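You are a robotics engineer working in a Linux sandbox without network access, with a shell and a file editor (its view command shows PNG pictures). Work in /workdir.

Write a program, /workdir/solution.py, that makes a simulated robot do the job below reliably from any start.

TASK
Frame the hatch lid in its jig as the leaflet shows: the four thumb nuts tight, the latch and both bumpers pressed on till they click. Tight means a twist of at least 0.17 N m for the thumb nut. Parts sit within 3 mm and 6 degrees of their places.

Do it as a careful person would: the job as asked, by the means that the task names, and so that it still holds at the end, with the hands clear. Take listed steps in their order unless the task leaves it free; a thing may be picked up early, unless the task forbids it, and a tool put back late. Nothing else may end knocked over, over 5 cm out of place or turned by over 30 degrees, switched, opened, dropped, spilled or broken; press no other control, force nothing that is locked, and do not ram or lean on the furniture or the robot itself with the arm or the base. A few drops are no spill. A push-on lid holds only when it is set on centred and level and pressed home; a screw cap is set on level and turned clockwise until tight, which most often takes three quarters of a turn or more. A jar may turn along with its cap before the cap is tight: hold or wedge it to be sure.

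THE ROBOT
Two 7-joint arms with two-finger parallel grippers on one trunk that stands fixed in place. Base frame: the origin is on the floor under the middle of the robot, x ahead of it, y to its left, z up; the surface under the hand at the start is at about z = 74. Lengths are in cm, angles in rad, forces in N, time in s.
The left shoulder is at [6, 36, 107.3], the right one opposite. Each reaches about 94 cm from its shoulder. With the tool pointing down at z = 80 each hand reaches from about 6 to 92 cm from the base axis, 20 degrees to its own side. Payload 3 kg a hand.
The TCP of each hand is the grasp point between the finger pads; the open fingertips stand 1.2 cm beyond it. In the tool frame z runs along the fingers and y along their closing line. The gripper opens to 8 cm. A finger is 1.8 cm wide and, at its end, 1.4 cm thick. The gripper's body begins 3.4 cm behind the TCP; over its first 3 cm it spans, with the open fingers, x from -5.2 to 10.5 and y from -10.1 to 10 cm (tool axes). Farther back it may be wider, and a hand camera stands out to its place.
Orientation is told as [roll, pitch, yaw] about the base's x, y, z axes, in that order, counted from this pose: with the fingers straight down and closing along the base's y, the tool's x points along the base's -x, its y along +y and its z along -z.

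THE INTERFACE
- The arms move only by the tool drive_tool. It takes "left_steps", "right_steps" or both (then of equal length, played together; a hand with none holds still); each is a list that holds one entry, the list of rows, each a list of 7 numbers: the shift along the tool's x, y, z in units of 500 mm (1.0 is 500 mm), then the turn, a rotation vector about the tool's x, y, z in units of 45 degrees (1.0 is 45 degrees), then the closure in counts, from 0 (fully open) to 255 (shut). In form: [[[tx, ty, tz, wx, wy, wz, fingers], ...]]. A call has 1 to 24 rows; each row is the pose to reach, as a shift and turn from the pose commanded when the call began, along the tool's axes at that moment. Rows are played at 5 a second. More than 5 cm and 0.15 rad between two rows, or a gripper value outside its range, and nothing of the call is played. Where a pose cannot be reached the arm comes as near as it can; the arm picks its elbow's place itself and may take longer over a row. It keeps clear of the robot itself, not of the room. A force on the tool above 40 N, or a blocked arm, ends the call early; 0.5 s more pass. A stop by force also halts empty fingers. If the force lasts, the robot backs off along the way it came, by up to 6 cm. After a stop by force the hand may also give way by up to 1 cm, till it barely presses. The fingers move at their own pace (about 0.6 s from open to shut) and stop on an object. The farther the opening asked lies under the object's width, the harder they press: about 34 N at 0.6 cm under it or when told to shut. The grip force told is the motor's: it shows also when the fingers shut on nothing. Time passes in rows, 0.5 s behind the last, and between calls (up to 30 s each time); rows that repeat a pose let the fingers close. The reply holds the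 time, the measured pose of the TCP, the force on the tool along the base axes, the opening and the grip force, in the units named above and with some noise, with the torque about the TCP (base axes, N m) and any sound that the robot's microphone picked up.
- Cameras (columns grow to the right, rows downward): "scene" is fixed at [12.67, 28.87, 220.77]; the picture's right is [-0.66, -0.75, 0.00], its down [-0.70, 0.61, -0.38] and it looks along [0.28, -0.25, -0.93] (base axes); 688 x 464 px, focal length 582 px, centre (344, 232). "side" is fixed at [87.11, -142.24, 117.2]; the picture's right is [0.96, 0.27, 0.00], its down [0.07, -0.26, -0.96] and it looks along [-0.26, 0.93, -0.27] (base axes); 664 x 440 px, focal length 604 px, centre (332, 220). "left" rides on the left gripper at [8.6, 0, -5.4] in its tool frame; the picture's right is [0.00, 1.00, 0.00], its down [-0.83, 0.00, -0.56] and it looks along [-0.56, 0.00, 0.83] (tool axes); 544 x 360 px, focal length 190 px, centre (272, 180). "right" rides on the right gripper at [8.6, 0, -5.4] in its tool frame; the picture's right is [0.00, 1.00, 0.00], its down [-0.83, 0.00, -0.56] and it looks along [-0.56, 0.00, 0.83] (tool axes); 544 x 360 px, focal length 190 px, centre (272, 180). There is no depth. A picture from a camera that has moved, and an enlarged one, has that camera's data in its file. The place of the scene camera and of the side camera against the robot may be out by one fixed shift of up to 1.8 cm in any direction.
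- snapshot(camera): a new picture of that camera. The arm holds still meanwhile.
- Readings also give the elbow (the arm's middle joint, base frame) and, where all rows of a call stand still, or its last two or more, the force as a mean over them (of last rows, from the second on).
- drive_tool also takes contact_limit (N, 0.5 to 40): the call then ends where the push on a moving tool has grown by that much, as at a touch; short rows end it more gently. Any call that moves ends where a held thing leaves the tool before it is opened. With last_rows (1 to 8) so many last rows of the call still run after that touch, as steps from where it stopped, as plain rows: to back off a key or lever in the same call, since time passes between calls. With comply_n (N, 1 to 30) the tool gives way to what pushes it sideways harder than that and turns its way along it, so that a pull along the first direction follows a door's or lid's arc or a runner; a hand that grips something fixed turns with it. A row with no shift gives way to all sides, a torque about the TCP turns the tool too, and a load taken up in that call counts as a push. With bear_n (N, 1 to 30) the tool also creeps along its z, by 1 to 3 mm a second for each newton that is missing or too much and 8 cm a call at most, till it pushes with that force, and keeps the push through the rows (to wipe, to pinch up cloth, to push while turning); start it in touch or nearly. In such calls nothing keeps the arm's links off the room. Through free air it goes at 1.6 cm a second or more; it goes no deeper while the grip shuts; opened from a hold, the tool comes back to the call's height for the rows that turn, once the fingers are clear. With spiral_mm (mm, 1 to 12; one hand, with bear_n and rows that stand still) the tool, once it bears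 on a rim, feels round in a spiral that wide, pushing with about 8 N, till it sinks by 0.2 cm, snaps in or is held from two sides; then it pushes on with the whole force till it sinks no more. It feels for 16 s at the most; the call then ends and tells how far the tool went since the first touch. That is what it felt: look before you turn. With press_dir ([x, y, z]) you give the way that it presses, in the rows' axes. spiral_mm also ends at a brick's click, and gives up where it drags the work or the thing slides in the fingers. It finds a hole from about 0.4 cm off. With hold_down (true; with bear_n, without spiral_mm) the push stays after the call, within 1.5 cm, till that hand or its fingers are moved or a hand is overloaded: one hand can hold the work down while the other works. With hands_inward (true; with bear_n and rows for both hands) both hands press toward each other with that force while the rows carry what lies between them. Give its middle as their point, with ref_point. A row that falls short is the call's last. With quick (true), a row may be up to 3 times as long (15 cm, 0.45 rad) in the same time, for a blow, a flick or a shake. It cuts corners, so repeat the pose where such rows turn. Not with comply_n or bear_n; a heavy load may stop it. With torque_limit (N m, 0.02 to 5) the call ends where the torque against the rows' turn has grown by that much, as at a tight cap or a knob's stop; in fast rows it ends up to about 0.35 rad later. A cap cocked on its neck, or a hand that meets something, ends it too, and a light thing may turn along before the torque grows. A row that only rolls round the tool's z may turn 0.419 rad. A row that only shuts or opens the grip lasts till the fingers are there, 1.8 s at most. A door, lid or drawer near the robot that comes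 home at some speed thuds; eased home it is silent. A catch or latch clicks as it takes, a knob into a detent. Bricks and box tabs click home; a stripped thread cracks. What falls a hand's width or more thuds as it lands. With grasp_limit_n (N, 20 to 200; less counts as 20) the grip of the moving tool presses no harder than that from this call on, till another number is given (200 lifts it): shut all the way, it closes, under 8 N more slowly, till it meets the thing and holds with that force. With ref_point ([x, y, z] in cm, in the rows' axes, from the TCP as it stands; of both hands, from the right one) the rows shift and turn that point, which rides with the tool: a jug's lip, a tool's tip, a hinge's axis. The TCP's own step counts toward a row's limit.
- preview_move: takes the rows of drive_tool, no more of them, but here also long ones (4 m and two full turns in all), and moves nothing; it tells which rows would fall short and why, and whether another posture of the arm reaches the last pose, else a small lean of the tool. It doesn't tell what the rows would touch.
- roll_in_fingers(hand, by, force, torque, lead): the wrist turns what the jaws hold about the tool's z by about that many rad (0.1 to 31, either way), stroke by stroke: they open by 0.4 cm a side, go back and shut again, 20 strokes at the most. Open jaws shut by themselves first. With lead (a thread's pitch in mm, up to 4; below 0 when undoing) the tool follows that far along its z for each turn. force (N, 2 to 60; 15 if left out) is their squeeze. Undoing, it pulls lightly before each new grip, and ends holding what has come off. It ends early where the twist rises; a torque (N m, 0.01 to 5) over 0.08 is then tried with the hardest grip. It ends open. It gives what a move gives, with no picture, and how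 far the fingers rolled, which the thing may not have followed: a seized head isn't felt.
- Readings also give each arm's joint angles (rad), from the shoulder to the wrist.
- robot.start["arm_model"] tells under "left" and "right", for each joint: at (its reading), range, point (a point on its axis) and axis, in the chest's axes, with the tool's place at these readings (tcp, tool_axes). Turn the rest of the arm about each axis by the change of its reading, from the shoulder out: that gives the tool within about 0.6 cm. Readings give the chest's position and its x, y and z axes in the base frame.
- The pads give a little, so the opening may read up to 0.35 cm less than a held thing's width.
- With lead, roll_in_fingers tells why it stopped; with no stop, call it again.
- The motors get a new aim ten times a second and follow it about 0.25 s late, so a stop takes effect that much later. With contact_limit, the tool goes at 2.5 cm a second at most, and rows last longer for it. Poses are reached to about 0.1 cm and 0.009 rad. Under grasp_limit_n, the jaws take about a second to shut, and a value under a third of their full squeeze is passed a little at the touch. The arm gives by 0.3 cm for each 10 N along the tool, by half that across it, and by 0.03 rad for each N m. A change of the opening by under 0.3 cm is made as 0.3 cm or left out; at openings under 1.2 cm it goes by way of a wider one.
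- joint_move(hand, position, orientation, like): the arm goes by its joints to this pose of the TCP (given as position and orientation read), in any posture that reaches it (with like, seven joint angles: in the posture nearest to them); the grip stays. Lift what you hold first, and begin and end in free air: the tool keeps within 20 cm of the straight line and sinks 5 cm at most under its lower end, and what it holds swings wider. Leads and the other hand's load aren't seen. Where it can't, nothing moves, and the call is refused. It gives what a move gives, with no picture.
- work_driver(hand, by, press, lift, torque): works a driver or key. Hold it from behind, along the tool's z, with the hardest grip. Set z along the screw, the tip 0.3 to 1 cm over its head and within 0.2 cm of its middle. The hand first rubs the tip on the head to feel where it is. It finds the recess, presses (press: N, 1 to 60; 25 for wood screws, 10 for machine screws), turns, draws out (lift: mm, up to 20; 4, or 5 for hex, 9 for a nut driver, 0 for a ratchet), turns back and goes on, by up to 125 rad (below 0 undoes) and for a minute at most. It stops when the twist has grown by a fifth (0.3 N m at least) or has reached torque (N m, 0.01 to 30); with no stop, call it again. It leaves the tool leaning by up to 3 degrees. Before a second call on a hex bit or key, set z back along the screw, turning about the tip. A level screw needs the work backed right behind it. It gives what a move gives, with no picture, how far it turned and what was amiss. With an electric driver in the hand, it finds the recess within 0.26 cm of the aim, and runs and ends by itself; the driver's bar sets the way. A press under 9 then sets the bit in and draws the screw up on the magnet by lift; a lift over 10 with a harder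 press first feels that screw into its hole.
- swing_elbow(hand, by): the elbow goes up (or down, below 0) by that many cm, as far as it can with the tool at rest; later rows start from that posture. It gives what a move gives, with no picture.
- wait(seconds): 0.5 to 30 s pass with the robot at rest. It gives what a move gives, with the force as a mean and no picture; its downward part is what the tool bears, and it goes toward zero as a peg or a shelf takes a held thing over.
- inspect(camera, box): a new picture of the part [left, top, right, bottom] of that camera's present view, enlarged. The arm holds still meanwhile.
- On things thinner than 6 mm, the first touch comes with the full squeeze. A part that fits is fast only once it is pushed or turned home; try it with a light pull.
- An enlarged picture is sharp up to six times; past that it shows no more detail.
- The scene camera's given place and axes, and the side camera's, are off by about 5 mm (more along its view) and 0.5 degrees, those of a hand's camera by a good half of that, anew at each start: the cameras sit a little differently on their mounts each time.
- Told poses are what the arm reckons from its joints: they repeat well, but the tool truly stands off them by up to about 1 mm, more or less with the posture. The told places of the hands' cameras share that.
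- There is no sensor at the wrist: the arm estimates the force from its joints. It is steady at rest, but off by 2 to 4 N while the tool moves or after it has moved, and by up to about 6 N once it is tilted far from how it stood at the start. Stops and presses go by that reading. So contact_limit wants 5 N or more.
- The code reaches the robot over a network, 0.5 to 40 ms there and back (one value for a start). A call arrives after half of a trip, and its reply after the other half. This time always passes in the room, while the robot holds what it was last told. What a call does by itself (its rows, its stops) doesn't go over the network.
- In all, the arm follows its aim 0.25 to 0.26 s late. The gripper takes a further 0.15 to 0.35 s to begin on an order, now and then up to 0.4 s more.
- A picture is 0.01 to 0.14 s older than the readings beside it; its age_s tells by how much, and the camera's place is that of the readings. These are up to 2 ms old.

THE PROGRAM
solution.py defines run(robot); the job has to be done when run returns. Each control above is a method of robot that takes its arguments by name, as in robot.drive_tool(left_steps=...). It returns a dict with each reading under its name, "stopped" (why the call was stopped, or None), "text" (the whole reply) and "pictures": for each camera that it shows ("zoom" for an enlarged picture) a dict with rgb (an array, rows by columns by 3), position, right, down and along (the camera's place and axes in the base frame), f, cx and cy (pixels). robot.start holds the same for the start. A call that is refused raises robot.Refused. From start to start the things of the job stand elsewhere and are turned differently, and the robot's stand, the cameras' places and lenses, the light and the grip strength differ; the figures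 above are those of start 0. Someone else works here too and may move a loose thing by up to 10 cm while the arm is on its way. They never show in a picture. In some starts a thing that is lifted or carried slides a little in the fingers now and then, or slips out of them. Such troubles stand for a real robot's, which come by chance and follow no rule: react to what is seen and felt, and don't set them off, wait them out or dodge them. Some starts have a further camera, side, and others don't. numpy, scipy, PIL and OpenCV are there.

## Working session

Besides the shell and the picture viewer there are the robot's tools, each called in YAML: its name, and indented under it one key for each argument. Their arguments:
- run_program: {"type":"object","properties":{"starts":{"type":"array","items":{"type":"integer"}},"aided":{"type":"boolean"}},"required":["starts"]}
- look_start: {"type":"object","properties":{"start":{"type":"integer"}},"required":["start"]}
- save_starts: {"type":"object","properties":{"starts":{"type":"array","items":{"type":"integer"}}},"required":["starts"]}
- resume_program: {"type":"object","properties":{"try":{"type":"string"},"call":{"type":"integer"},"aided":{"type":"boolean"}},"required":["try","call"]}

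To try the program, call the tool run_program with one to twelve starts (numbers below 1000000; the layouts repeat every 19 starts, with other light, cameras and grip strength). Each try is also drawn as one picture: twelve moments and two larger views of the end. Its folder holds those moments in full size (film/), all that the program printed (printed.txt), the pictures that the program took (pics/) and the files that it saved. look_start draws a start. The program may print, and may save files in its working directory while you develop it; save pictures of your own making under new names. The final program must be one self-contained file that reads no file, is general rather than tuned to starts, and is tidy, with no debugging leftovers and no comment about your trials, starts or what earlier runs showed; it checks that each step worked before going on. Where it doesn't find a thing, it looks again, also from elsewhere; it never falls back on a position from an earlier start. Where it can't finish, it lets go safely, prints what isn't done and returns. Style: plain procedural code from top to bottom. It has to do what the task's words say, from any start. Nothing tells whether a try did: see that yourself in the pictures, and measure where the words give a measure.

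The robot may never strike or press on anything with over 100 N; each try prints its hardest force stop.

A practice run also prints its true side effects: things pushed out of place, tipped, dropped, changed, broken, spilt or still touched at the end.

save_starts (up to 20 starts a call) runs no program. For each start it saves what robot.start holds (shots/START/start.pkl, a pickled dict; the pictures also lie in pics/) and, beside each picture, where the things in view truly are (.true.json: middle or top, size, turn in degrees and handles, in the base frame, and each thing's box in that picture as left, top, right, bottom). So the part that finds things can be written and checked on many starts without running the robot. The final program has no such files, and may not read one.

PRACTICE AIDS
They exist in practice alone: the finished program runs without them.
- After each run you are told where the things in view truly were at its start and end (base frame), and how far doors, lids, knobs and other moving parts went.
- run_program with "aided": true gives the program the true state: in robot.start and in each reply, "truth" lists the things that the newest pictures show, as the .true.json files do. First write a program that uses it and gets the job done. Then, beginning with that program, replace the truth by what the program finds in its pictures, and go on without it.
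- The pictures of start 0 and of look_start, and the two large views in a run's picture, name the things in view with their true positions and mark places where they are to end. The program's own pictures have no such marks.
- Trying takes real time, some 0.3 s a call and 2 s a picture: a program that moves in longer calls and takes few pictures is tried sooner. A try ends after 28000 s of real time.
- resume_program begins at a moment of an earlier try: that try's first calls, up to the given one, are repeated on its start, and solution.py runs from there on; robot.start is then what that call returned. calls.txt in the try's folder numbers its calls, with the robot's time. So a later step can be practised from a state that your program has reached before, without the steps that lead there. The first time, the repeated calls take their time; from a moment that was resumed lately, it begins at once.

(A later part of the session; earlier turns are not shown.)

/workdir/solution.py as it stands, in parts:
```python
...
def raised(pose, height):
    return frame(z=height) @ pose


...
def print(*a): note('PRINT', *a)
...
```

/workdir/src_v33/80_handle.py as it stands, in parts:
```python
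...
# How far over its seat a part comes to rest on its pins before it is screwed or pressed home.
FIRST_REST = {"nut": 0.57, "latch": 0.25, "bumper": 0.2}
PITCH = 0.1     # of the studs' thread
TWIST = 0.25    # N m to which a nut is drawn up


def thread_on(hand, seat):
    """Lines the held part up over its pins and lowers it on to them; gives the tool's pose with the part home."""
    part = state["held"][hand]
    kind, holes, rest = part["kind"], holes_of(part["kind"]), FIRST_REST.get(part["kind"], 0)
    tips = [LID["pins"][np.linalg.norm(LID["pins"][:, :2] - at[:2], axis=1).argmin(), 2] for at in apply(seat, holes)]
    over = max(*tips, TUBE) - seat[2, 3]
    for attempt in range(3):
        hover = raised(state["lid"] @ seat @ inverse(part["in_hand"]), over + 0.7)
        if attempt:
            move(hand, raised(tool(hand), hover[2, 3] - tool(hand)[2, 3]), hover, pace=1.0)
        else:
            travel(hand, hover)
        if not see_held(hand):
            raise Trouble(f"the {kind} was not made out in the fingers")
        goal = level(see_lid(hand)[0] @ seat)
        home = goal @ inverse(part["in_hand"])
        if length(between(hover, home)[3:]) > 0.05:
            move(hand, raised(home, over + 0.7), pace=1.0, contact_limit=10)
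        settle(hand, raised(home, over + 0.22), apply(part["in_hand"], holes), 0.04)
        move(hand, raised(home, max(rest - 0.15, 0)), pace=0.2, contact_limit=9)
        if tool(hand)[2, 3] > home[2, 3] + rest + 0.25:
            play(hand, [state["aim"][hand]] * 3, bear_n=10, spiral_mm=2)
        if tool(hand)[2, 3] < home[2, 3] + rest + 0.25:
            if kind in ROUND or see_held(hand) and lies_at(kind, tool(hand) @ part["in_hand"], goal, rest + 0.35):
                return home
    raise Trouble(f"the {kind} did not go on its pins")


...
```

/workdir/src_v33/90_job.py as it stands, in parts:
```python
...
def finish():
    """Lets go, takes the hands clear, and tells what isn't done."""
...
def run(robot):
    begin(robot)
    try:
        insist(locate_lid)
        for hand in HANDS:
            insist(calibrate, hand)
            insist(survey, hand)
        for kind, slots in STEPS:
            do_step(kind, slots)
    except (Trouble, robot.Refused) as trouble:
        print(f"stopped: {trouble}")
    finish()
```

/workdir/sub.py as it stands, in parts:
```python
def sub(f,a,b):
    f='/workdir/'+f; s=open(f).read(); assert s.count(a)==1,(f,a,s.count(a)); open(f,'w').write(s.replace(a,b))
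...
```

```bash
cd /workdir && grep -v ERR /tmp/thin.txt | cut -c1-120; cat src/70_plan.py | sed -n 34,230p
```

```text
62
033 126 482 hinge OK 0.62 
033 126 498 hinge OK 0.62 NEWLY-ALLOWED [8.92, 0.03, 1.15, 0.0, 0.0, -0.0] old 0.45
033 126 513 hinge OK 0.69 NEWLY-ALLOWED [8.94, 0.05, 1.14, 0.0, -0.0, -0.0] old 0.53
033 126 533 hinge OK 0.61 NEWLY-ALLOWED [8.79, 0.02, 1.04, 0.01, 0.05, -0.0] old 0.44
033 126 549 hinge OK 0.53 
033 118 440 hinge OK 0.66 
033 118 495 gusset OK 1.02 
033 113 425 hinge OK 0.7 
033 117 441 hinge OK 0.63 
030 85 710 gusset OK 0.99 
030 85 682 hinge OK 0.62 
030 84 693 hinge OK 0.72 
030 84 721 gusset OK 0.64 
030 74 741 gusset OK 0.63 
def opening_for(kind, room):
    return max(PINCHES[kind][0] + room, 1.4)


def grips_of(kind):
    """The ways to grip a kind: tool poses in the part's frame as it is taken and as it is held, and their costs.

    The tool may lean along the pinched wall. It may also roll across it; the wall then squares up in the fingers.
    """
    _, low, places = PINCHES[kind]
    rolls = ROLLS if SYMMETRY.get(kind, 1) else (0,)
    taken, held, costs = [], [], []
    for (x, y, yaw, cost), flip, lean, roll in itertools.product(places, (0, PI), LEANS, rolls):
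        dip = 0.85 * abs(np.sin(lean)) + max((opening_for(kind, PICK_ROOM) / 2 + 1.4) * abs(np.sin(roll)) - 0.17, 0)
        tips, back = frame(x, y, low + dip + 0.3, yaw + flip), tool_at(0, 0, 0, pitch=lean) @ frame(z=0.3 - TIP)
        taken.append(tips @ nudge((0, 0, 0, roll, 0, 0)) @ back)
        held.append(tips @ back)
        costs.append(cost + 5 * abs(lean) + 14 * abs(roll))
    return np.array(taken), np.array(held), costs + min(state["setbacks"], 2) * DICE.random(len(costs))


def alike(kind, pose):
    """The poses that look the same as this one."""
    turns = SYMMETRY.get(kind, 1) or 16
    return [pose @ frame(yaw=2 * PI * turn / turns) for turn in range(turns)]


def fitting_effort(hand, kind, poses, maps):
    """The effort of tool poses that fit a part, best with the camera facing the lid's middle."""
    inward = state["lid"][:2, 3] - poses[..., :2, 3]
    cost = effort(hand, poses, opening_for(kind, DROP_ROOM), maps) + 0.04 * (inward * poses[..., :2, 0]).sum(-1)
    return np.where(poses[..., 2, 2] > -0.999, np.inf, cost) if kind == "nut" else cost


def resting_places(kind, maps, near):
    """Poses at which a part can lie free on the table or on the sheet, the nearest first."""
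    lid, outline = state["lid"], np.c_[footprint(kind, np.eye(4)), np.zeros(len(footprint(kind, np.eye(4))))]
    outline = outline[::1 + len(outline) // 40]
    bare = cv2.erode(np.uint8(state["bare"]), disc(2.0)) > 0
    centres = apply(lid, grid(-18, 18, -45, 45, 0, 3))
    for x, y, _ in centres[np.argsort(np.linalg.norm(centres[:, :2] - near, axis=1))]:
        on_sheet = (np.abs(apply(inverse(lid), (x, y, 0))[:2]) < (7, 11)).all()
        z = lid[2, 3] if on_sheet else state["table"]
        for yaw in np.arange(8 // (SYMMETRY.get(kind, 1) or 8)) * PI / 4:
            pose = frame(x, y, z, yaw) @ frame(*-outline.mean(0))
            under = cells(apply(pose, outline))
            if maps[2][under].max() < z + 0.03 and (maps[0][under].min() > z - 0.03 if on_sheet else bare[under].all()):
                yield pose


def doubt(part):
    return 25 * max(0.55 - part["share"], 0)


def cheapest(choices):
    """Of choices that begin with their cost, the rest of the cheapest; None if all costs are endless."""
    best = min(choices, key=lambda choice: choice[0], default=(np.inf,))
    return best[1:] if np.isfinite(best[0]) else None


def plan_carry(parts, slots):
    """The best carry that brings one of the parts into a slot, or to a place from where it gets there better.

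    Gives the part, the hand, the grip as taken and as held, the goal, and the slot or None; None if there is no way.
    """
    kind, lid = parts[0]["kind"], state["lid"]
    taken, held, costs = grips_of(kind)
    opening, carries, known = opening_for(kind, PICK_ROOM), [], []
    goals = [(slot, lid @ pose) for slot in slots for pose in alike(kind, slot)]
    for part in parts:
        maps = height_maps(part)
        taking = np.array([effort(hand, part["pose"] @ taken, opening, maps) for hand in HANDS]) + doubt(part)
        fitting = np.array([[fitting_effort(hand, kind, goal @ held, maps) for hand in HANDS] for _, goal in goals])
        total = taking + fitting + 1.5 * costs
        goal, hand, grip = np.unravel_index(total.argmin(), total.shape)
        carries.append((total.min(), part, HANDS[hand], taken[grip], held[grip], *goals[goal][::-1]))
        known.append((part, maps, taking + costs, fitting.min(0) + 1.5 * costs))
    for part, maps, taking, fitting in known:
        if min(carry[0] for carry in carries) < 4 or np.isinf(taking.min()):
            continue
        firsts, seconds = np.argsort(taking.min(0))[:24], np.argsort(fitting.min(0))[:48]
        for rest in itertools.islice(resting_places(kind, maps, lid[:2, 3] - (6, 0)), 120):
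            turned = np.array(alike(kind, rest))
            first = taking[:, firsts] + np.stack([effort(hand, turned[:, None] @ held[firsts], opening, maps) for hand in HANDS], 1)
            second = fitting[:, seconds] + [effort(hand, rest @ taken[seconds], opening, maps) for hand in HANDS]
            turn, hand, grip = np.unravel_index(first.argmin(), first.shape)
            cost = 3.5 + 0.6 * first.min() + second.min() + 0.4 * doubt(part) + 0.03 * length(rest[:2, 3] - lid[:2, 3])
            carries.append((cost, part, HANDS[hand], taken[firsts[grip]], held[firsts[grip]], turned[turn], None))
    return cheapest(carries)


def is_tipped(part):
    return part["kind"] in FALLEN and tilt(part["pose"]) > (0.15 if part["kind"] in ROUND else 0.55)


def leaning(leans):
    return np.array([tool_at(0, 0, 0, pitch=lean) for lean in leans])


def plan_righting(part):
    """The grip with which a fallen part is best turned upright: the hand, the part's pose and the grip, or None."""
    kind, maps, poses, overturned, grips = part["kind"], height_maps(part), [part["pose"]], tilt(part["pose"]) > 2.8, []
    opening, leans, ends = opening_for(kind, PICK_ROOM), np.arange(-0.6, 0.85, 0.05), leaning(np.arange(-0.5, 0.95, 0.05))
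    if kind in ROUND:
        spin = np.arctan2(-part["pose"][2, 1], -part["pose"][2, 0])
        poses = [part["pose"] @ frame(yaw=spin + turn) for turn in np.arange(8 if overturned else 1) * PI / 8]
    pinches = [SHANK_PINCH] if kind == "nut" and overturned else FALLEN_PINCHES[kind]
    for pose, (point, axis), way, shift in itertools.product(poses, pinches, (-1, 1), (0, -0.45, 0.45)):
        pinch, (x, y, z) = apply(pose, point), way * pose[:3, axis]
        if abs(z) > 0.72:
            continue
        base = frame(*pinch, np.arctan2(-x, y))
        squared = base @ nudge((0, 0, 0, -np.arcsin(z), 0, 0)) @ inverse(base) @ pose    # as the closing fingers turn it
        tools = base @ leaning(leans) @ frame(shift, 0, 0.4 - TIP)
        lifts = np.clip(0.12 - clearance(maps[0], tools, finger_points(opening)), 0, 0.65)
        tools[:, 2, 3] += lifts
        left = np.arccos(np.clip(squared[:3, 2] @ tools[:, :3, :3] @ ends[:, 2, :3].T, -1, 1)).min(1)
        costs = 7 * left + np.abs(leans) + 2 * lifts + 3 * abs(z) + 4 * abs(shift) + 0.3 * abs(point[1])
        for hand in HANDS:
            total = costs + effort(hand, tools, opening, maps) + min(state["setbacks"], 2) * DICE.random()
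            grips.append((total.min(), hand, squared, inverse(squared) @ tools[total.argmin()]))
    return cheapest(grips)


def plan_rest(hand, part):
    """A free place on the table for the held part, where it comes to lie as upright as the hand can turn it; or None."""
    kind, maps, choices = part["kind"], height_maps(), []
    opening, middle = opening_for(kind, PICK_ROOM), corners_of(kind).mean(0)
    near = (tool(hand)[:2, 3] + apply(state["lid"], (-8, 24 * SIDE[hand], 0))[:2]) / 2
    rests = (rest for rest in resting_places(kind, maps, near) if rest[2, 3] < state["table"] + 0.1)
    rests = [pose for rest in itertools.islice(rests, 40 if kind in ROUND else 160) for pose in alike(kind, rest)]
    rests, room = np.reshape(rests, (-1, 4, 4)), ndimage.distance_transform_edt(maps[0] < state["table"] + 0.1) * CELL
    drawbacks = 0.1 * np.linalg.norm(rests[:, :2, 3] - near, axis=1) + 0.5 * np.maximum(6 - room[cells(rests[:, :2, 3])], 0)
    for lying in leaning(np.arange(-0.6, 1.1, 0.05)) @ part["in_hand"] if is_tipped(part) else [np.eye(4)]:
        lying = frame(yaw=np.arctan2(lying[0, 1], lying[1, 1])) @ lying
        lying = on_ground(kind, frame(*middle - apply(lying, middle)) @ lying)
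        goals = rests @ lying
        tools = goals @ inverse(part["in_hand"])
        drops = np.maximum(0.1 - clearance(maps[0], tools, finger_points(opening)), 0.45 - clearance(maps[2], tools, BODY_POINTS))
        drops = drops.clip(0, 1.0)
        goals[:, 2, 3] += drops
        costs = effort(hand, goals @ inverse(part["in_hand"]), opening, maps) + 2 * (drops + apply(lying, middle)[2])
        choices += zip(costs + drawbacks + 10 * tilt(lying), goals)
    return cheapest(choices)


def plan_roll(part):
    """A stroke that rolls a tube from its side, or the hinge from its leaf: the hand and the tool's poses, or None."""
    kind, pose, without, strokes = part["kind"], part["pose"], height_maps(part), []
    if part.get("aside") and tilt(pose) < 0.05:
        pivots, top = [pose @ frame(yaw=side) @ frame(TUBE / 2) for side in (-PI / 2, PI / 2)], (-0.3, 0, TUBE)
    elif kind == "hinge" and pose[2, 0] < -0.97 and pose[2, 3] < state["table"] + 1.6:
        pivots, top = [frame(*pose[:2, 3], state["table"], np.arctan2(-pose[1, 2], -pose[0, 2]))], (-0.7, 0, 2.3)
    else:
        return None
    swing = [frame(*apply(nudge((0, 0, -0.15, 0, turn, 0)), top)) for turn in np.linspace(0, 1.1, 7)]
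    for pivot, hand, lean, flip in itertools.product(pivots, HANDS, (0, 0.15), (0, PI)):
        stroke = pivot @ np.array(swing) @ tool_at(0, 0, 0, 0, lean) @ frame(-0.9, 0, -TIP, flip)
        room = without[1][cells(footprint(kind, frame(*1.5 * pivot[:2, 0]) @ pose))].max()
        cost = effort(hand, stroke, 0, without).max() + 3 * lean + DICE.random()
        strokes.append((cost if room < pivot[2, 3] + 0.05 else np.inf, hand, stroke))
    return cheapest(strokes)


def fingertips_on(point):
    """Tool poses at which the closed fingertips, flat or with an edge, just touch a point from above."""
    poses = [tool_at(0, 0, 0, toward, lean) @ frame(yaw=turn) for lean in (0, 0.2, 0.45, 0.7)
             for toward in np.arange(16) * PI / 8 for turn in np.arange(8 if lean else 1) * PI / 4]
    tips = [apply(pose, finger_points(0)) for pose in poses]
    return np.array([frame(*point - at[at[:, 2] < at[:, 2].min() + 0.02].mean(0)) @ pose for at, pose in zip(tips, poses)])


def plan_drag(part):
    """A stroke that drags a part by its top from where it can't be gripped: the hand and the tool's poses, or None."""
    kind, pose, without = part["kind"], part["pose"], height_maps(part)
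    corners, (taken, _, costs), strokes = apply(pose, corners_of(kind)), grips_of(kind), []
    touches = [(*corners.mean(0)[:2], corners[:, 2].max())] if is_tipped(part) else apply(pose, TOUCHES[kind])
    starts = np.concatenate([fingertips_on(touch) for touch in touches])
    firsts = np.array([effort(hand, raised(starts, 0.1), 0, height_maps() if tilt(pose) < 0.05 else without) for hand in HANDS])
    firsts += 3 * np.abs(starts[:, 2, :2]).sum(1) + 0.3 * np.linalg.norm(starts[:, :2, 3] - touches[0][:2], axis=1)
    x, y = corners.mean(0)[:2] if is_tipped(part) else pose[:2, 3]
    flat = frame(x, y, max(corners[:, 2].min(), state["table"]), np.arctan2(-pose[0, 1], pose[1, 1]))
    in_the_way, under = without[0] > flat[2, 3] + 0.3, footprint(kind, flat)
    for way in np.array(circle(1)):
        tiring = firsts + [effort(hand, starts, 0, without) for hand in HANDS]
        for far in range(1, 3 if kind in ROUND else 7):
            shift, rubbing = frame(*far * way), in_the_way[cells(under + far * way)].mean()
            tiring = np.maximum(tiring, firsts + [effort(hand, shift @ starts, 0, without) for hand in HANDS])
            if rubbing > in_the_way[cells(under)].mean() + 0.03 or np.isinf(tiring.min()):
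                break
            gripping = min((effort(hand, shift @ flat @ taken, opening_for(kind, PICK_ROOM) + 0.5, without) + costs).min()
                           for hand in HANDS)
            hand, best = np.unravel_index(tiring.argmin(), tiring.shape)
            cost = min(gripping, 20) + 0.2 * length(under.mean(0) + far * way - state["lid"][:2, 3]) + 60 * rubbing + 3 / far
            cost += tiring.min() + min(state["setbacks"], 3) * DICE.random()
            strokes.append((cost, HANDS[hand], raised(np.array([starts[best], shift @ starts[best]]), -0.3)))
    return cheapest(strokes)
```

```bash
cd /workdir && python3 - <<'E'
from sub import *
sub('src/80_handle.py','''FIRST_REST = {"nut": 0.57, "latch": 0.25, "bumper": 0.2}
''','''FIRST_REST = {"nut": 0.57, "latch": 0.25, "bumper": 0.2}
# How far below that the hand aims, with the parts that do not slide down by themselves.
OVERRUN = {"hinge": 0.2, "nut": 0.15, "latch": 0.15, "bumper": 0.15}
''')
sub('src/80_handle.py','raised(home, max(rest - 0.15, 0))','raised(home, rest - OVERRUN.get(kind, 0))')
sub('src/90_job.py','''    except (Trouble, robot.Refused) as trouble:
        print(f"stopped: {trouble}")
    finish()''','''    except (Trouble, robot.Refused) as trouble:
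        print(f"stopped: {trouble}")
    finally:
        finish()''')
E
./build.sh; rm -rf src_v34; cp -r src src_v34; wc -l solution.py; grep -n -E 'open\(|pickle|truth|imwrite|note\(' solution.py; python3 -m pyflakes solution.py 2>&1 | head
```

```text
1935 solution.py
python3.13: No module named pyflakes
```

run_program:
  starts: [96,97,98,100,101,102,128,129,131,132,133,134]

```text
start 96: the program ran to its end; ended at 1228 s after 913 calls; force stops 0; side effects: none; picture: runs/034_start96/film.png
truly, at the start (base frame, cm): drilled corner bracket middle [61.5, 47.1, 74.6], turned 122.0 degrees; drilled corner bracket middle [57.7, 29.0, 74.6], turned -85.0 degrees; drilled corner bracket middle [85.9, 39.3, 74.6], turned -43.0 degrees; drilled corner bracket middle [75.9, 17.2, 74.6], turned -5.0 degrees; long frame tube middle [72.6, -21.7, 74.6], turned -169.0 degrees; short frame tube middle [42.8, 28.0, 74.6], turned -166.0 degrees; cross rib middle [61.1, -23.3, 74.6], turned 80.0 degrees; corner gusset middle [73.9, 56.9, 74.6], turned -88.0 degrees; long frame tube middle [76.9, 3.7, 74.6], turned 71.0 degrees; short frame tube middle [42.8, 50.7, 74.6], turned -178.0 degrees; cross rib middle [82.6, -32.3, 74.6], turned -124.0 degrees; corner gusset middle [74.9, 29.8, 74.6], turned 161.0 degrees; lid hinge middle [43.4, 7.4, 75.3], turned -98.0 degrees; slam latch middle [42.8, -38.6, 75.4], turned 9.0 degrees; thumb nut middle [37.4, 3.2, 74.9], turned 11.0 degrees; thumb nut middle [55.4, -26.8, 74.9], turned 59.0 degrees
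truly, at the end (base frame, cm): drilled corner bracket middle [67.4, -5.5, 75.5], turned 90.0 degrees; drilled corner bracket middle [54.4, 15.6, 75.5], turned -90.0 degrees; drilled corner bracket middle [54.3, -5.5, 75.5], turned 0.0 degrees; drilled corner bracket middle [67.4, 15.5, 75.5], turned 180.0 degrees; long frame tube middle [69.8, 5.0, 75.5], turned -90.0 degrees; short frame tube middle [61.0, 17.9, 75.5], turned 0.0 degrees; cross rib middle [61.0, 0.6, 75.5], turned 180.0 degrees; corner gusset middle [54.6, 15.4, 76.8], turned -90.0 degrees; long frame tube middle [52.0, 5.1, 75.5], turned 90.0 degrees; short frame tube middle [60.9, -7.9, 75.5], turned 0.0 degrees; cross rib middle [60.9, 9.6, 75.5], turned 180.0 degrees; corner gusset middle [54.5, -5.4, 76.8], turned 0.0 degrees; lid hinge middle [70.0, 5.1, 77.5], turned -90.0 degrees; slam latch middle [54.2, 5.1, 76.4], turned -91.0 degrees; thumb nut middle [52.0, 18.0, 77.3], turned 76.0 degrees; thumb nut middle [69.8, 18.0, 77.3], turned -148.0 degrees
the bracket is not where it was
fitted: bracket
fitted: bracket
fitted: bracket
fitted: bracket
fitted: short tube
fitted: short tube
fitted: long tube
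fitted: long tube
fitted: rib
fitted: rib
the hinge slipped out of the fingers
fitted: hinge
fitted: gusset
fitted: gusset
fitted: nut
fitted: nut
fitted: nut
fitted: nut
fitted: latch
fitted: bumper
fitted: bumper
the lid is framed

start 97: the program ran to its end; ended at 1377 s after 1037 calls; force stops 0; side effects: none; picture: runs/034_start97/film.png
truly, at the start (base frame, cm): drilled corner bracket middle [58.3, 45.4, 74.6], turned 83.0 degrees; drilled corner bracket middle [72.7, 25.7, 74.6], turned 91.0 degrees; drilled corner bracket middle [67.8, 35.3, 74.6], turned -163.0 degrees; drilled corner bracket middle [76.9, 51.4, 74.6], turned 159.0 degrees; long frame tube middle [75.7, -19.2, 74.6], turned 0.0 degrees; short frame tube middle [57.1, 27.9, 74.6], turned -178.0 degrees; cross rib middle [89.4, -18.9, 74.6], turned -81.0 degrees; corner gusset middle [56.9, 35.1, 74.6], turned 147.0 degrees; long frame tube middle [64.0, -27.3, 74.6], turned -178.0 degrees; short frame tube middle [56.8, 21.4, 74.6], turned -120.0 degrees; cross rib middle [70.0, -33.0, 74.6], turned 15.0 degrees; corner gusset middle [82.9, 36.0, 74.6], turned 148.0 degrees; lid hinge middle [48.4, 1.0, 75.3], turned 88.0 degrees; slam latch middle [62.2, -15.8, 75.4], turned 19.0 degrees; thumb nut middle [90.7, -32.4, 74.9], turned 142.0 degrees; thumb nut middle [57.4, 2.8, 74.9], turned -172.0 degrees
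truly, at the end (base frame, cm): drilled corner bracket middle [77.6, 15.5, 75.5], turned 180.0 degrees; drilled corner bracket middle [64.4, -5.5, 75.5], turned 0.0 degrees; drilled corner bracket middle [64.6, 15.6, 75.5], turned -91.0 degrees; drilled corner bracket middle [77.5, -5.5, 75.5], turned 89.0 degrees; long frame tube middle [62.1, 5.0, 75.5], turned 90.0 degrees; short frame tube middle [71.0, -7.9, 75.5], turned 180.0 degrees; cross rib middle [71.1, 9.5, 75.5], turned -180.0 degrees; corner gusset middle [64.7, 15.5, 76.8], turned -91.0 degrees; long frame tube middle [79.9, 5.0, 75.5], turned -90.0 degrees; short frame tube middle [71.1, 17.9, 75.5], turned -1.0 degrees; cross rib middle [71.1, 0.5, 75.5], turned 0.0 degrees; corner gusset middle [64.6, -5.4, 76.8], turned 0.0 degrees; lid hinge middle [80.1, 5.0, 77.5], turned -90.0 degrees; slam latch middle [64.3, 5.1, 76.4], turned -90.0 degrees; thumb nut middle [79.8, -7.9, 77.3], turned -127.0 degrees; thumb nut middle [62.2, 18.0, 77.3], turned 165.0 degrees
the bracket slipped out of the fingers
fitted: bracket
fitted: bracket
fitted: bracket
fitted: bracket
fitted: short tube
fitted: short tube
fitted: long tube
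fitted: long tube
fitted: rib
the rib slipped out of the fingers
fitted: rib
fitted: hinge
fitted: gusset
fitted: gusset
the nut slipped out of the fingers
fitted: nut
fitted: nut
fitted: nut
fitted: nut
fitted: latch
fitted: bumper
fitted: bumper
the lid is framed

start 98: the program ran to its end; ended at 1130 s after 871 calls; force stops 0; side effects: none; picture: runs/034_start98/film.png
truly, at the start (base frame, cm): drilled corner bracket middle [50.7, 30.8, 74.6], turned -78.0 degrees; drilled corner bracket middle [82.1, 33.9, 74.6], turned -133.0 degrees; drilled corner bracket middle [60.2, 40.8, 74.6], turned 88.0 degrees; drilled corner bracket middle [68.3, 47.4, 74.6], turned -3.0 degrees; long frame tube middle [64.4, -11.6, 74.6], turned 20.0 degrees; short frame tube middle [60.8, 28.4, 74.6], turned -35.0 degrees; cross rib middle [60.1, -34.1, 74.6], turned 20.0 degrees; corner gusset middle [71.0, 36.0, 74.6], turned 4.0 degrees; long frame tube middle [82.4, 10.3, 74.6], turned 111.0 degrees; short frame tube middle [84.4, 23.3, 74.6], turned 118.0 degrees; cross rib middle [79.5, -33.3, 74.6], turned 154.0 degrees; corner gusset middle [76.6, 59.6, 74.6], turned -156.0 degrees; lid hinge middle [48.6, 11.5, 75.3], turned -79.0 degrees; slam latch middle [64.9, -24.5, 75.4], turned -47.0 degrees; thumb nut middle [69.5, -45.1, 74.9], turned 95.0 degrees; thumb nut middle [49.7, -23.4, 74.9], turned -131.0 degrees
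truly, at the end (base frame, cm): drilled corner bracket middle [72.7, 20.5, 75.5], turned 180.0 degrees; drilled corner bracket middle [59.5, -0.5, 75.5], turned 0.0 degrees; drilled corner bracket middle [72.6, -0.5, 75.5], turned 89.0 degrees; drilled corner bracket middle [59.5, 20.6, 75.5], turned -90.0 degrees; long frame tube middle [74.9, 10.1, 75.5], turned 90.0 degrees; short frame tube middle [66.0, -2.8, 75.5], turned 0.0 degrees; cross rib middle [66.1, 14.6, 75.5], turned 0.0 degrees; corner gusset middle [59.7, 20.4, 76.8], turned -90.0 degrees; long frame tube middle [57.2, 10.0, 75.5], turned 90.0 degrees; short frame tube middle [66.1, 22.9, 75.5], turned 180.0 degrees; cross rib middle [66.1, 5.6, 75.5], turned 0.0 degrees; corner gusset middle [59.6, -0.3, 76.8], turned 0.0 degrees; lid hinge middle [75.2, 10.1, 77.5], turned -90.0 degrees; slam latch middle [59.3, 10.1, 76.4], turned -90.0 degrees; thumb nut middle [74.9, -2.9, 77.3], turned 138.0 degrees; thumb nut middle [75.0, 22.9, 77.3], turned -153.0 degrees
fitted: bracket
fitted: bracket
fitted: bracket
fitted: bracket
fitted: short tube
fitted: short tube
fitted: long tube
fitted: long tube
fitted: rib
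fitted: rib
fitted: hinge
fitted: gusset
fitted: gusset
fitted: nut
fitted: nut
fitted: nut
fitted: nut
fitted: latch
fitted: bumper
fitted: bumper
the lid is framed

start 100: the program ran to its end; ended at 1246 s after 941 calls; force stops 0; side effects: none; picture: runs/034_start100/film.png
truly, at the start (base frame, cm): drilled corner bracket middle [59.4, 45.0, 74.6], turned 51.0 degrees; drilled corner bracket middle [75.1, 20.6, 74.6], turned 133.0 degrees; drilled corner bracket middle [81.9, 36.0, 74.6], turned -1.0 degrees; drilled corner bracket middle [47.0, 32.2, 74.6], turned 16.0 degrees; long frame tube middle [70.7, -19.8, 74.6], turned -9.0 degrees; short frame tube middle [61.3, 35.6, 74.6], turned -127.0 degrees; cross rib middle [83.1, -7.8, 74.6], turned 74.0 degrees; corner gusset middle [48.9, 21.2, 74.6], turned 172.0 degrees; long frame tube middle [49.3, -24.0, 74.6], turned 48.0 degrees; short frame tube middle [60.6, 23.5, 74.6], turned -75.0 degrees; cross rib middle [74.7, -46.9, 74.6], turned -154.0 degrees; corner gusset middle [71.7, 33.2, 74.6], turned 59.0 degrees; lid hinge middle [47.3, -0.4, 75.3], turned -88.0 degrees; slam latch middle [60.9, -39.9, 75.4], turned -126.0 degrees; thumb nut middle [79.3, -30.2, 74.9], turned -152.0 degrees; thumb nut middle [52.0, 2.0, 74.9], turned 1.0 degrees
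truly, at the end (base frame, cm): drilled corner bracket middle [59.3, -10.6, 75.5], turned 0.0 degrees; drilled corner bracket middle [72.4, 10.5, 75.5], turned 180.0 degrees; drilled corner bracket middle [72.4, -10.6, 75.5], turned 91.0 degrees; drilled corner bracket middle [59.4, 10.5, 75.5], turned -90.0 degrees; long frame tube middle [74.8, -0.1, 75.5], turned -90.0 degrees; short frame tube middle [65.9, -13.0, 75.5], turned 180.0 degrees; cross rib middle [65.9, 4.4, 75.5], turned 0.0 degrees; corner gusset middle [59.5, -10.5, 76.8], turned 0.0 degrees; long frame tube middle [57.0, 0.0, 75.5], turned 90.0 degrees; short frame tube middle [65.9, 12.8, 75.5], turned -1.0 degrees; cross rib middle [65.9, -4.6, 75.5], turned 0.0 degrees; corner gusset middle [59.5, 10.3, 76.8], turned -90.0 degrees; lid hinge middle [75.1, -0.1, 77.5], turned -90.0 degrees; slam latch middle [59.2, -0.1, 76.4], turned -90.0 degrees; thumb nut middle [74.8, -13.0, 77.3], turned -112.0 degrees; thumb nut middle [57.0, 12.8, 77.3], turned -44.0 degrees
fitted: bracket
fitted: bracket
fitted: bracket
fitted: bracket
fitted: short tube
fitted: short tube
the long tube slipped out of the fingers
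fitted: long tube
fitted: long tube
fitted: rib
fitted: rib
fitted: hinge
fitted: gusset
fitted: gusset
fitted: nut
fitted: nut
fitted: nut
fitted: nut
fitted: latch
fitted: bumper
fitted: bumper
the lid is framed

start 101: the program ran to its end; ended at 1399 s after 1029 calls; force stops 0; side effects: none; picture: runs/034_start101/film.png
truly, at the start (base frame, cm): drilled corner bracket middle [53.3, 30.1, 74.6], turned 3.0 degrees; drilled corner bracket middle [37.0, 39.0, 74.6], turned -7.0 degrees; drilled corner bracket middle [75.1, 38.2, 74.6], turned 66.0 degrees; drilled corner bracket middle [63.3, 34.4, 74.6], turned -30.0 degrees; long frame tube middle [64.7, 1.9, 74.6], turned 81.0 degrees; short frame tube middle [32.6, 29.3, 74.6], turned 162.0 degrees; cross rib middle [38.3, -42.3, 74.6], turned 36.0 degrees; corner gusset middle [39.1, 57.5, 74.6], turned 101.0 degrees; long frame tube middle [63.9, -18.2, 74.6], turned 144.0 degrees; short frame tube middle [31.0, 16.9, 74.6], turned -130.0 degrees; cross rib middle [55.1, -30.0, 74.6], turned -3.0 degrees; corner gusset middle [54.2, 46.4, 74.6], turned 153.0 degrees; lid hinge middle [32.9, -8.5, 75.3], turned 103.0 degrees; slam latch middle [50.9, -35.8, 75.4], turned -110.0 degrees; thumb nut middle [36.5, -32.6, 74.9], turned 12.0 degrees; thumb nut middle [47.5, -13.6, 74.9], turned -4.0 degrees
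truly, at the end (base frame, cm): drilled corner bracket middle [44.6, 15.4, 75.5], turned -90.0 degrees; drilled corner bracket middle [57.6, -5.7, 75.5], turned 90.0 degrees; drilled corner bracket middle [44.5, -5.6, 75.5], turned 1.0 degrees; drilled corner bracket middle [57.6, 15.4, 75.5], turned -180.0 degrees; long frame tube middle [60.0, 4.9, 75.5], turned 90.0 degrees; short frame tube middle [51.1, -8.0, 75.5], turned 0.0 degrees; cross rib middle [51.1, 9.4, 75.5], turned 0.0 degrees; corner gusset middle [44.7, 15.3, 76.8], turned -90.0 degrees; long frame tube middle [42.2, 4.9, 75.5], turned 90.0 degrees; short frame tube middle [51.1, 17.8, 75.5], turned 0.0 degrees; cross rib middle [51.2, 0.4, 75.5], turned 180.0 degrees; corner gusset middle [44.7, -5.5, 76.8], turned 0.0 degrees; lid hinge middle [60.3, 4.9, 77.5], turned -90.0 degrees; slam latch middle [44.3, 4.9, 76.4], turned -90.0 degrees; thumb nut middle [42.2, 17.8, 77.3], turned 5.0 degrees; thumb nut middle [60.0, 17.8, 77.3], turned 29.0 degrees
fitted: bracket
fitted: bracket
fitted: bracket
fitted: bracket
fitted: short tube
fitted: short tube
fitted: long tube
the long tube slipped out of the fingers
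fitted: long tube
fitted: rib
fitted: rib
fitted: hinge
the gusset slipped out of the fingers
fitted: gusset
the gusset slipped out of the fingers
fitted: gusset
fitted: nut
fitted: nut
fitted: nut
fitted: nut
the latch slipped out of the fingers
fitted: latch
fitted: bumper
fitted: bumper
the lid is framed

start 102: the program ran to its end; ended at 1272 s after 948 calls; force stops 0; side effects: none; picture: runs/034_start102/film.png
truly, at the start (base frame, cm): drilled corner bracket middle [74.2, 26.6, 74.6], turned 41.0 degrees; drilled corner bracket middle [65.6, 54.0, 74.6], turned -60.0 degrees; drilled corner bracket middle [83.8, 21.0, 74.6], turned -13.0 degrees; drilled corner bracket middle [80.9, 43.5, 74.6], turned -57.0 degrees; long frame tube middle [72.7, -21.9, 74.6], turned -5.0 degrees; short frame tube middle [83.8, 8.0, 74.6], turned 79.0 degrees; cross rib middle [87.0, -39.9, 74.6], turned 61.0 degrees; corner gusset middle [60.6, 33.7, 74.6], turned 147.0 degrees; long frame tube middle [74.9, -27.9, 74.6], turned -173.0 degrees; short frame tube middle [49.4, 24.8, 74.6], turned 2.0 degrees; cross rib middle [58.7, -40.0, 74.6], turned -79.0 degrees; corner gusset middle [49.7, 39.5, 74.6], turned -77.0 degrees; lid hinge middle [47.7, 4.4, 75.3], turned 90.0 degrees; slam latch middle [77.9, -35.5, 75.4], turned 169.0 degrees; thumb nut middle [65.0, -33.7, 74.9], turned -92.0 degrees; thumb nut middle [46.9, -34.1, 74.9], turned -102.0 degrees
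truly, at the end (base frame, cm): drilled corner bracket middle [72.6, 10.4, 75.5], turned 179.0 degrees; drilled corner bracket middle [59.4, -10.6, 75.5], turned -1.0 degrees; drilled corner bracket middle [72.4, -10.7, 75.5], turned 90.0 degrees; drilled corner bracket middle [59.5, 10.5, 75.5], turned -91.0 degrees; long frame tube middle [75.0, -0.1, 75.5], turned -90.0 degrees; short frame tube middle [66.0, -12.9, 75.5], turned 0.0 degrees; cross rib middle [66.1, 4.5, 75.5], turned 0.0 degrees; corner gusset middle [59.6, -10.4, 76.8], turned -1.0 degrees; long frame tube middle [57.1, 0.0, 75.5], turned -90.0 degrees; short frame tube middle [66.0, 12.8, 75.5], turned 180.0 degrees; cross rib middle [66.0, -4.5, 75.5], turned 179.0 degrees; corner gusset middle [59.7, 10.3, 76.8], turned -90.0 degrees; lid hinge middle [75.1, -0.2, 77.5], turned -90.0 degrees; slam latch middle [59.2, 0.0, 76.4], turned -90.0 degrees; thumb nut middle [74.8, -13.0, 77.3], turned 34.0 degrees; thumb nut middle [74.9, 12.8, 77.3], turned 49.0 degrees
fitted: bracket
fitted: bracket
fitted: bracket
the bracket slipped out of the fingers
fitted: bracket
fitted: short tube
fitted: short tube
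fitted: long tube
fitted: long tube
fitted: rib
fitted: rib
fitted: hinge
fitted: gusset
fitted: gusset
fitted: nut
fitted: nut
fitted: nut
fitted: nut
fitted: latch
fitted: bumper
fitted: bumper
the lid is framed

start 128: the program ran to its end; ended at 1258 s after 980 calls; force stops 0; side effects: none; picture: runs/034_start128/film.png
truly, at the start (base frame, cm): drilled corner bracket middle [68.7, 14.7, 74.6], turned -39.0 degrees; drilled corner bracket middle [83.1, 5.5, 74.6], turned -79.0 degrees; drilled corner bracket middle [77.2, 29.2, 74.6], turned 74.0 degrees; drilled corner bracket middle [83.7, 16.5, 74.6], turned 104.0 degrees; long frame tube middle [73.0, -29.5, 74.6], turned 7.0 degrees; short frame tube middle [54.7, 38.1, 74.6], turned -126.0 degrees; cross rib middle [71.2, -57.0, 74.6], turned -153.0 degrees; corner gusset middle [65.5, 39.1, 74.6], turned 85.0 degrees; long frame tube middle [54.6, -32.2, 74.6], turned 172.0 degrees; short frame tube middle [68.3, 28.6, 74.6], turned -135.0 degrees; cross rib middle [72.2, -42.5, 74.6], turned -177.0 degrees; corner gusset middle [79.9, 40.3, 74.6], turned 142.0 degrees; lid hinge middle [50.6, 16.9, 75.3], turned 87.0 degrees; slam latch middle [49.5, -24.2, 75.4], turned -55.0 degrees; thumb nut middle [53.2, -50.7, 74.9], turned 155.0 degrees; thumb nut middle [85.9, -16.1, 74.9], turned 157.0 degrees
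truly, at the end (base frame, cm): drilled corner bracket middle [59.5, 5.7, 75.5], turned -90.0 degrees; drilled corner bracket middle [59.4, -15.4, 75.5], turned 0.0 degrees; drilled corner bracket middle [72.6, 5.6, 75.5], turned -180.0 degrees; drilled corner bracket middle [72.5, -15.4, 75.5], turned 90.0 degrees; long frame tube middle [75.0, -4.9, 75.5], turned 90.0 degrees; short frame tube middle [66.1, 8.0, 75.5], turned -180.0 degrees; cross rib middle [66.1, -0.4, 75.5], turned 0.0 degrees; corner gusset middle [59.6, 5.5, 76.8], turned -90.0 degrees; long frame tube middle [57.2, -4.9, 75.5], turned -90.0 degrees; short frame tube middle [66.0, -17.8, 75.5], turned 180.0 degrees; cross rib middle [66.1, -9.4, 75.5], turned 180.0 degrees; corner gusset middle [59.6, -15.3, 76.8], turned 0.0 degrees; lid hinge middle [75.1, -4.9, 77.5], turned -90.0 degrees; slam latch middle [59.3, -4.9, 76.4], turned -91.0 degrees; thumb nut middle [74.9, -17.8, 77.3], turned -70.0 degrees; thumb nut middle [57.1, 8.0, 77.3], turned -151.0 degrees
fitted: bracket
fitted: bracket
fitted: bracket
fitted: bracket
the short tube is not where it was
fitted: short tube
fitted: short tube
fitted: long tube
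fitted: long tube
fitted: rib
fitted: rib
fitted: hinge
fitted: gusset
fitted: gusset
fitted: nut
fitted: nut
fitted: nut
the nut is not where it was
fitted: nut
fitted: latch
fitted: bumper
fitted: bumper
the lid is framed

start 129: the program ran to its end; ended at 1148 s after 898 calls; force stops 0; side effects: none; picture: runs/034_start129/film.png
truly, at the start (base frame, cm): drilled corner bracket middle [42.8, 25.4, 74.6], turned 64.0 degrees; drilled corner bracket middle [73.3, 36.0, 74.6], turned 43.0 degrees; drilled corner bracket middle [60.5, 26.0, 74.6], turned -139.0 degrees; drilled corner bracket middle [76.1, 2.7, 74.6], turned -90.0 degrees; long frame tube middle [57.4, -40.5, 74.6], turned 4.0 degrees; short frame tube middle [47.5, 34.6, 74.6], turned -66.0 degrees; cross rib middle [71.5, -25.8, 74.6], turned -16.0 degrees; corner gusset middle [61.1, 50.4, 74.6], turned -57.0 degrees; long frame tube middle [55.7, -29.7, 74.6], turned -106.0 degrees; short frame tube middle [58.4, 39.3, 74.6], turned 118.0 degrees; cross rib middle [47.8, -30.1, 74.6], turned -90.0 degrees; corner gusset middle [71.8, 24.5, 74.6], turned -137.0 degrees; lid hinge middle [45.2, -2.1, 75.3], turned -95.0 degrees; slam latch middle [65.4, -45.9, 75.4], turned 84.0 degrees; thumb nut middle [37.3, 7.5, 74.9], turned -152.0 degrees; thumb nut middle [76.0, -5.7, 74.9], turned 3.0 degrees
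truly, at the end (base frame, cm): drilled corner bracket middle [54.6, 10.5, 75.5], turned -90.0 degrees; drilled corner bracket middle [67.6, -10.6, 75.5], turned 90.0 degrees; drilled corner bracket middle [67.6, 10.4, 75.5], turned 180.0 degrees; drilled corner bracket middle [54.6, -10.7, 75.5], turned 0.0 degrees; long frame tube middle [52.2, 0.0, 75.5], turned 90.0 degrees; short frame tube middle [61.1, -13.0, 75.5], turned -180.0 degrees; cross rib middle [61.1, 4.4, 75.5], turned 0.0 degrees; corner gusset middle [54.7, -10.5, 76.8], turned 0.0 degrees; long frame tube middle [70.0, -0.1, 75.5], turned -90.0 degrees; short frame tube middle [61.1, 12.8, 75.5], turned 180.0 degrees; cross rib middle [61.1, -4.6, 75.5], turned 0.0 degrees; corner gusset middle [54.7, 10.3, 76.8], turned -90.0 degrees; lid hinge middle [70.2, -0.1, 77.5], turned -90.0 degrees; slam latch middle [54.3, -0.1, 76.4], turned -90.0 degrees; thumb nut middle [52.2, 12.8, 77.3], turned -85.0 degrees; thumb nut middle [52.2, -13.0, 77.3], turned -21.0 degrees
fitted: bracket
fitted: bracket
the bracket slipped out of the fingers
fitted: bracket
fitted: bracket
fitted: short tube
fitted: short tube
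fitted: long tube
fitted: long tube
fitted: rib
fitted: rib
fitted: hinge
fitted: gusset
fitted: gusset
fitted: nut
fitted: nut
fitted: nut
fitted: nut
fitted: latch
fitted: bumper
fitted: bumper
the lid is framed

start 131: the program ran to its end; ended at 1221 s after 895 calls; force stops 0; side effects: none; picture: runs/034_start131/film.png
truly, at the start (base frame, cm): drilled corner bracket middle [52.1, 45.6, 74.6], turned 2.0 degrees; drilled corner bracket middle [81.9, 16.9, 74.6], turned -99.0 degrees; drilled corner bracket middle [55.3, 60.1, 74.6], turned -67.0 degrees; drilled corner bracket middle [62.8, 40.4, 74.6], turned 42.0 degrees; long frame tube middle [69.1, -4.1, 74.6], turned 9.0 degrees; short frame tube middle [50.5, 37.9, 74.6], turned -6.0 degrees; cross rib middle [81.0, -6.1, 74.6], turned 92.0 degrees; corner gusset middle [90.3, 41.1, 74.6], turned 1.0 degrees; long frame tube middle [87.1, -25.3, 74.6], turned -115.0 degrees; short frame tube middle [49.2, 23.1, 74.6], turned -73.0 degrees; cross rib middle [67.3, -12.8, 74.6], turned 29.0 degrees; corner gusset middle [73.6, 53.4, 74.6], turned -71.0 degrees; lid hinge middle [46.0, 3.1, 75.3], turned -89.0 degrees; slam latch middle [61.2, -25.9, 75.4], turned -135.0 degrees; thumb nut middle [51.8, 11.2, 74.9], turned 84.0 degrees; thumb nut middle [55.0, -5.5, 74.9], turned 116.0 degrees
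truly, at the end (base frame, cm): drilled corner bracket middle [59.6, 4.5, 75.5], turned 0.0 degrees; drilled corner bracket middle [72.6, 4.5, 75.5], turned 90.0 degrees; drilled corner bracket middle [72.6, 25.6, 75.5], turned 180.0 degrees; drilled corner bracket middle [59.5, 25.5, 75.5], turned -90.0 degrees; long frame tube middle [74.9, 15.1, 75.5], turned 90.0 degrees; short frame tube middle [66.1, 27.9, 75.5], turned 0.0 degrees; cross rib middle [66.2, 19.6, 75.5], turned 0.0 degrees; corner gusset middle [59.8, 4.6, 76.8], turned 0.0 degrees; long frame tube middle [57.2, 15.1, 75.5], turned -90.0 degrees; short frame tube middle [66.1, 2.1, 75.5], turned 180.0 degrees; cross rib middle [66.1, 10.5, 75.5], turned -180.0 degrees; corner gusset middle [59.7, 25.4, 76.8], turned -90.0 degrees; lid hinge middle [75.2, 15.0, 77.5], turned -90.0 degrees; slam latch middle [59.4, 15.0, 76.4], turned -90.0 degrees; thumb nut middle [57.2, 27.9, 77.3], turned 125.0 degrees; thumb nut middle [57.2, 2.1, 77.3], turned 93.0 degrees
fitted: bracket
fitted: bracket
fitted: bracket
fitted: bracket
fitted: short tube
fitted: short tube
fitted: long tube
fitted: long tube
fitted: rib
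fitted: rib
fitted: hinge
the gusset is not where it was
fitted: gusset
fitted: gusset
fitted: nut
fitted: nut
fitted: nut
fitted: nut
fitted: latch
fitted: bumper
fitted: bumper
the lid is framed

start 132: the program ran to its end; ended at 1124 s after 873 calls; force stops 0; side effects: none; picture: runs/034_start132/film.png
truly, at the start (base frame, cm): drilled corner bracket middle [46.2, 33.5, 74.6], turned 90.0 degrees; drilled corner bracket middle [47.0, 23.6, 74.6], turned 121.0 degrees; drilled corner bracket middle [61.6, 29.6, 74.6], turned -2.0 degrees; drilled corner bracket middle [78.6, 8.7, 74.6], turned -24.0 degrees; long frame tube middle [68.4, -21.1, 74.6], turned 172.0 degrees; short frame tube middle [73.6, 30.9, 74.6], turned -134.0 degrees; cross rib middle [59.2, -16.6, 74.6], turned 178.0 degrees; corner gusset middle [62.9, 41.8, 74.6], turned -13.0 degrees; long frame tube middle [65.5, -25.1, 74.6], turned -1.0 degrees; short frame tube middle [69.0, 22.9, 74.6], turned -5.0 degrees; cross rib middle [75.0, -35.7, 74.6], turned 13.0 degrees; corner gusset middle [76.7, 48.4, 74.6], turned 170.0 degrees; lid hinge middle [43.3, -6.7, 75.3], turned -85.0 degrees; slam latch middle [59.0, -46.4, 75.4], turned 139.0 degrees; thumb nut middle [49.7, -38.1, 74.9], turned -58.0 degrees; thumb nut middle [43.1, -45.9, 74.9], turned -4.0 degrees
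truly, at the end (base frame, cm): drilled corner bracket middle [54.4, -10.5, 75.5], turned 0.0 degrees; drilled corner bracket middle [67.5, 10.5, 75.5], turned -180.0 degrees; drilled corner bracket middle [54.5, 10.7, 75.5], turned -90.0 degrees; drilled corner bracket middle [67.5, -10.5, 75.5], turned 90.0 degrees; long frame tube middle [52.0, 0.1, 75.5], turned 90.0 degrees; short frame tube middle [60.9, -12.8, 75.5], turned 180.0 degrees; cross rib middle [60.9, 4.5, 75.5], turned 180.0 degrees; corner gusset middle [54.6, 10.5, 76.8], turned -90.0 degrees; long frame tube middle [69.8, 0.0, 75.5], turned 90.0 degrees; short frame tube middle [61.0, 13.0, 75.5], turned 0.0 degrees; cross rib middle [61.0, -4.5, 75.5], turned 0.0 degrees; corner gusset middle [54.5, -10.3, 76.8], turned 0.0 degrees; lid hinge middle [70.1, 0.0, 77.5], turned -90.0 degrees; slam latch middle [54.2, 0.1, 76.4], turned -90.0 degrees; thumb nut middle [52.1, 13.0, 77.3], turned -92.0 degrees; thumb nut middle [52.0, -12.8, 77.3], turned -38.0 degrees
fitted: bracket
fitted: bracket
fitted: bracket
fitted: bracket
fitted: short tube
fitted: short tube
fitted: long tube
fitted: long tube
fitted: rib
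fitted: rib
fitted: hinge
fitted: gusset
fitted: gusset
fitted: nut
fitted: nut
fitted: nut
fitted: nut
fitted: latch
fitted: bumper
fitted: bumper
the lid is framed

start 133: the program ran to its end; ended at 2039 s after 1270 calls; force stops 0; side effects: none; picture: runs/034_start133/film.png
truly, at the start (base frame, cm): drilled corner bracket middle [42.8, 17.5, 74.6], turned 45.0 degrees; drilled corner bracket middle [56.0, 24.6, 74.6], turned -70.0 degrees; drilled corner bracket middle [43.1, 28.6, 74.6], turned 169.0 degrees; drilled corner bracket middle [68.9, 18.1, 74.6], turned -94.0 degrees; long frame tube middle [73.5, -24.0, 74.6], turned 174.0 degrees; short frame tube middle [72.7, 43.8, 74.6], turned -173.0 degrees; cross rib middle [80.0, -39.0, 74.6], turned -106.0 degrees; corner gusset middle [46.2, 41.8, 74.6], turned -21.0 degrees; long frame tube middle [64.4, -60.5, 74.6], turned -41.0 degrees; short frame tube middle [78.9, 0.6, 74.6], turned 166.0 degrees; cross rib middle [62.9, -35.0, 74.6], turned -173.0 degrees; corner gusset middle [66.8, 32.2, 74.6], turned 59.0 degrees; lid hinge middle [40.5, -4.0, 75.3], turned -92.0 degrees; slam latch middle [70.1, -42.9, 75.4], turned -162.0 degrees; thumb nut middle [56.8, -27.6, 74.9], turned 58.0 degrees; thumb nut middle [50.9, -26.9, 74.9], turned 117.0 degrees
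truly, at the end (base frame, cm): drilled corner bracket middle [67.5, -15.6, 75.5], turned 90.0 degrees; drilled corner bracket middle [67.6, 5.4, 75.5], turned -180.0 degrees; drilled corner bracket middle [54.5, -15.6, 75.5], turned 0.0 degrees; drilled corner bracket middle [54.5, 5.4, 75.5], turned -90.0 degrees; long frame tube middle [69.9, -5.1, 75.5], turned 90.0 degrees; short frame tube middle [61.1, -18.0, 75.5], turned 180.0 degrees; cross rib middle [61.0, -0.6, 75.5], turned 180.0 degrees; corner gusset middle [54.7, -15.5, 76.8], turned 0.0 degrees; long frame tube middle [52.1, -5.1, 75.5], turned -90.0 degrees; short frame tube middle [61.1, 7.8, 75.5], turned 1.0 degrees; cross rib middle [61.0, -9.6, 75.5], turned 0.0 degrees; corner gusset middle [54.7, 5.3, 76.8], turned -90.0 degrees; lid hinge middle [70.2, -5.1, 77.5], turned -90.0 degrees; slam latch middle [54.3, -5.1, 76.4], turned -90.0 degrees; thumb nut middle [52.1, -18.0, 77.3], turned 59.0 degrees; thumb nut middle [69.9, 7.8, 77.3], turned -37.0 degrees
fitted: bracket
fitted: bracket
fitted: bracket
the bracket is not where it was
fitted: bracket
fitted: short tube
fitted: short tube
fitted: long tube
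fitted: long tube
fitted: rib
fitted: rib
fitted: hinge
fitted: gusset
fitted: gusset
fitted: nut
fitted: nut
fitted: nut
fitted: nut
fitted: latch
fitted: bumper
fitted: bumper
the lid is framed

start 134: the program ran to its end; ended at 1466 s after 1030 calls; force stops 0; side effects: none; picture: runs/034_start134/film.png
truly, at the start (base frame, cm): drilled corner bracket middle [61.5, 47.1, 74.6], turned 122.0 degrees; drilled corner bracket middle [57.7, 29.0, 74.6], turned -85.0 degrees; drilled corner bracket middle [85.9, 39.3, 74.6], turned -43.0 degrees; drilled corner bracket middle [75.9, 17.2, 74.6], turned -5.0 degrees; long frame tube middle [72.6, -21.7, 74.6], turned -169.0 degrees; short frame tube middle [42.8, 28.0, 74.6], turned -166.0 degrees; cross rib middle [61.1, -23.3, 74.6], turned 80.0 degrees; corner gusset middle [73.9, 56.9, 74.6], turned -88.0 degrees; long frame tube middle [76.9, 3.7, 74.6], turned 71.0 degrees; short frame tube middle [42.8, 50.7, 74.6], turned -178.0 degrees; cross rib middle [82.6, -32.3, 74.6], turned -124.0 degrees; corner gusset middle [74.9, 29.8, 74.6], turned 161.0 degrees; lid hinge middle [43.4, 7.4, 75.3], turned -98.0 degrees; slam latch middle [42.8, -38.6, 75.4], turned 9.0 degrees; thumb nut middle [37.4, 3.2, 74.9], turned 11.0 degrees; thumb nut middle [55.4, -26.8, 74.9], turned 59.0 degrees
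truly, at the end (base frame, cm): drilled corner bracket middle [67.5, -5.5, 75.5], turned 90.0 degrees; drilled corner bracket middle [54.4, 15.6, 75.5], turned -90.0 degrees; drilled corner bracket middle [54.4, -5.5, 75.5], turned 0.0 degrees; drilled corner bracket middle [67.5, 15.7, 75.5], turned 180.0 degrees; long frame tube middle [69.9, 5.1, 75.5], turned -90.0 degrees; short frame tube middle [60.9, 18.0, 75.5], turned -180.0 degrees; cross rib middle [60.9, 0.6, 75.5], turned 0.0 degrees; corner gusset middle [54.5, 15.5, 76.8], turned -90.0 degrees; long frame tube middle [52.1, 5.0, 75.5], turned 90.0 degrees; short frame tube middle [61.0, -7.9, 75.5], turned -180.0 degrees; cross rib middle [61.0, 9.6, 75.5], turned -180.0 degrees; corner gusset middle [54.6, -5.3, 76.8], turned 0.0 degrees; lid hinge middle [70.1, 5.1, 77.5], turned -90.0 degrees; slam latch middle [54.2, 5.1, 76.4], turned -90.0 degrees; thumb nut middle [69.9, 18.0, 77.3], turned -14.0 degrees; thumb nut middle [52.1, 18.0, 77.3], turned 32.0 degrees
the bracket is not where it was
fitted: bracket
fitted: bracket
fitted: bracket
fitted: bracket
fitted: short tube
fitted: short tube
fitted: long tube
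fitted: long tube
fitted: rib
the rib slipped out of the fingers
the rib is not where it was
the rib is not where it was
the rib slipped out of the fingers
fitted: rib
fitted: hinge
fitted: gusset
fitted: gusset
fitted: nut
fitted: nut
fitted: nut
fitted: nut
fitted: latch
fitted: bumper
fitted: bumper
the lid is framed
```

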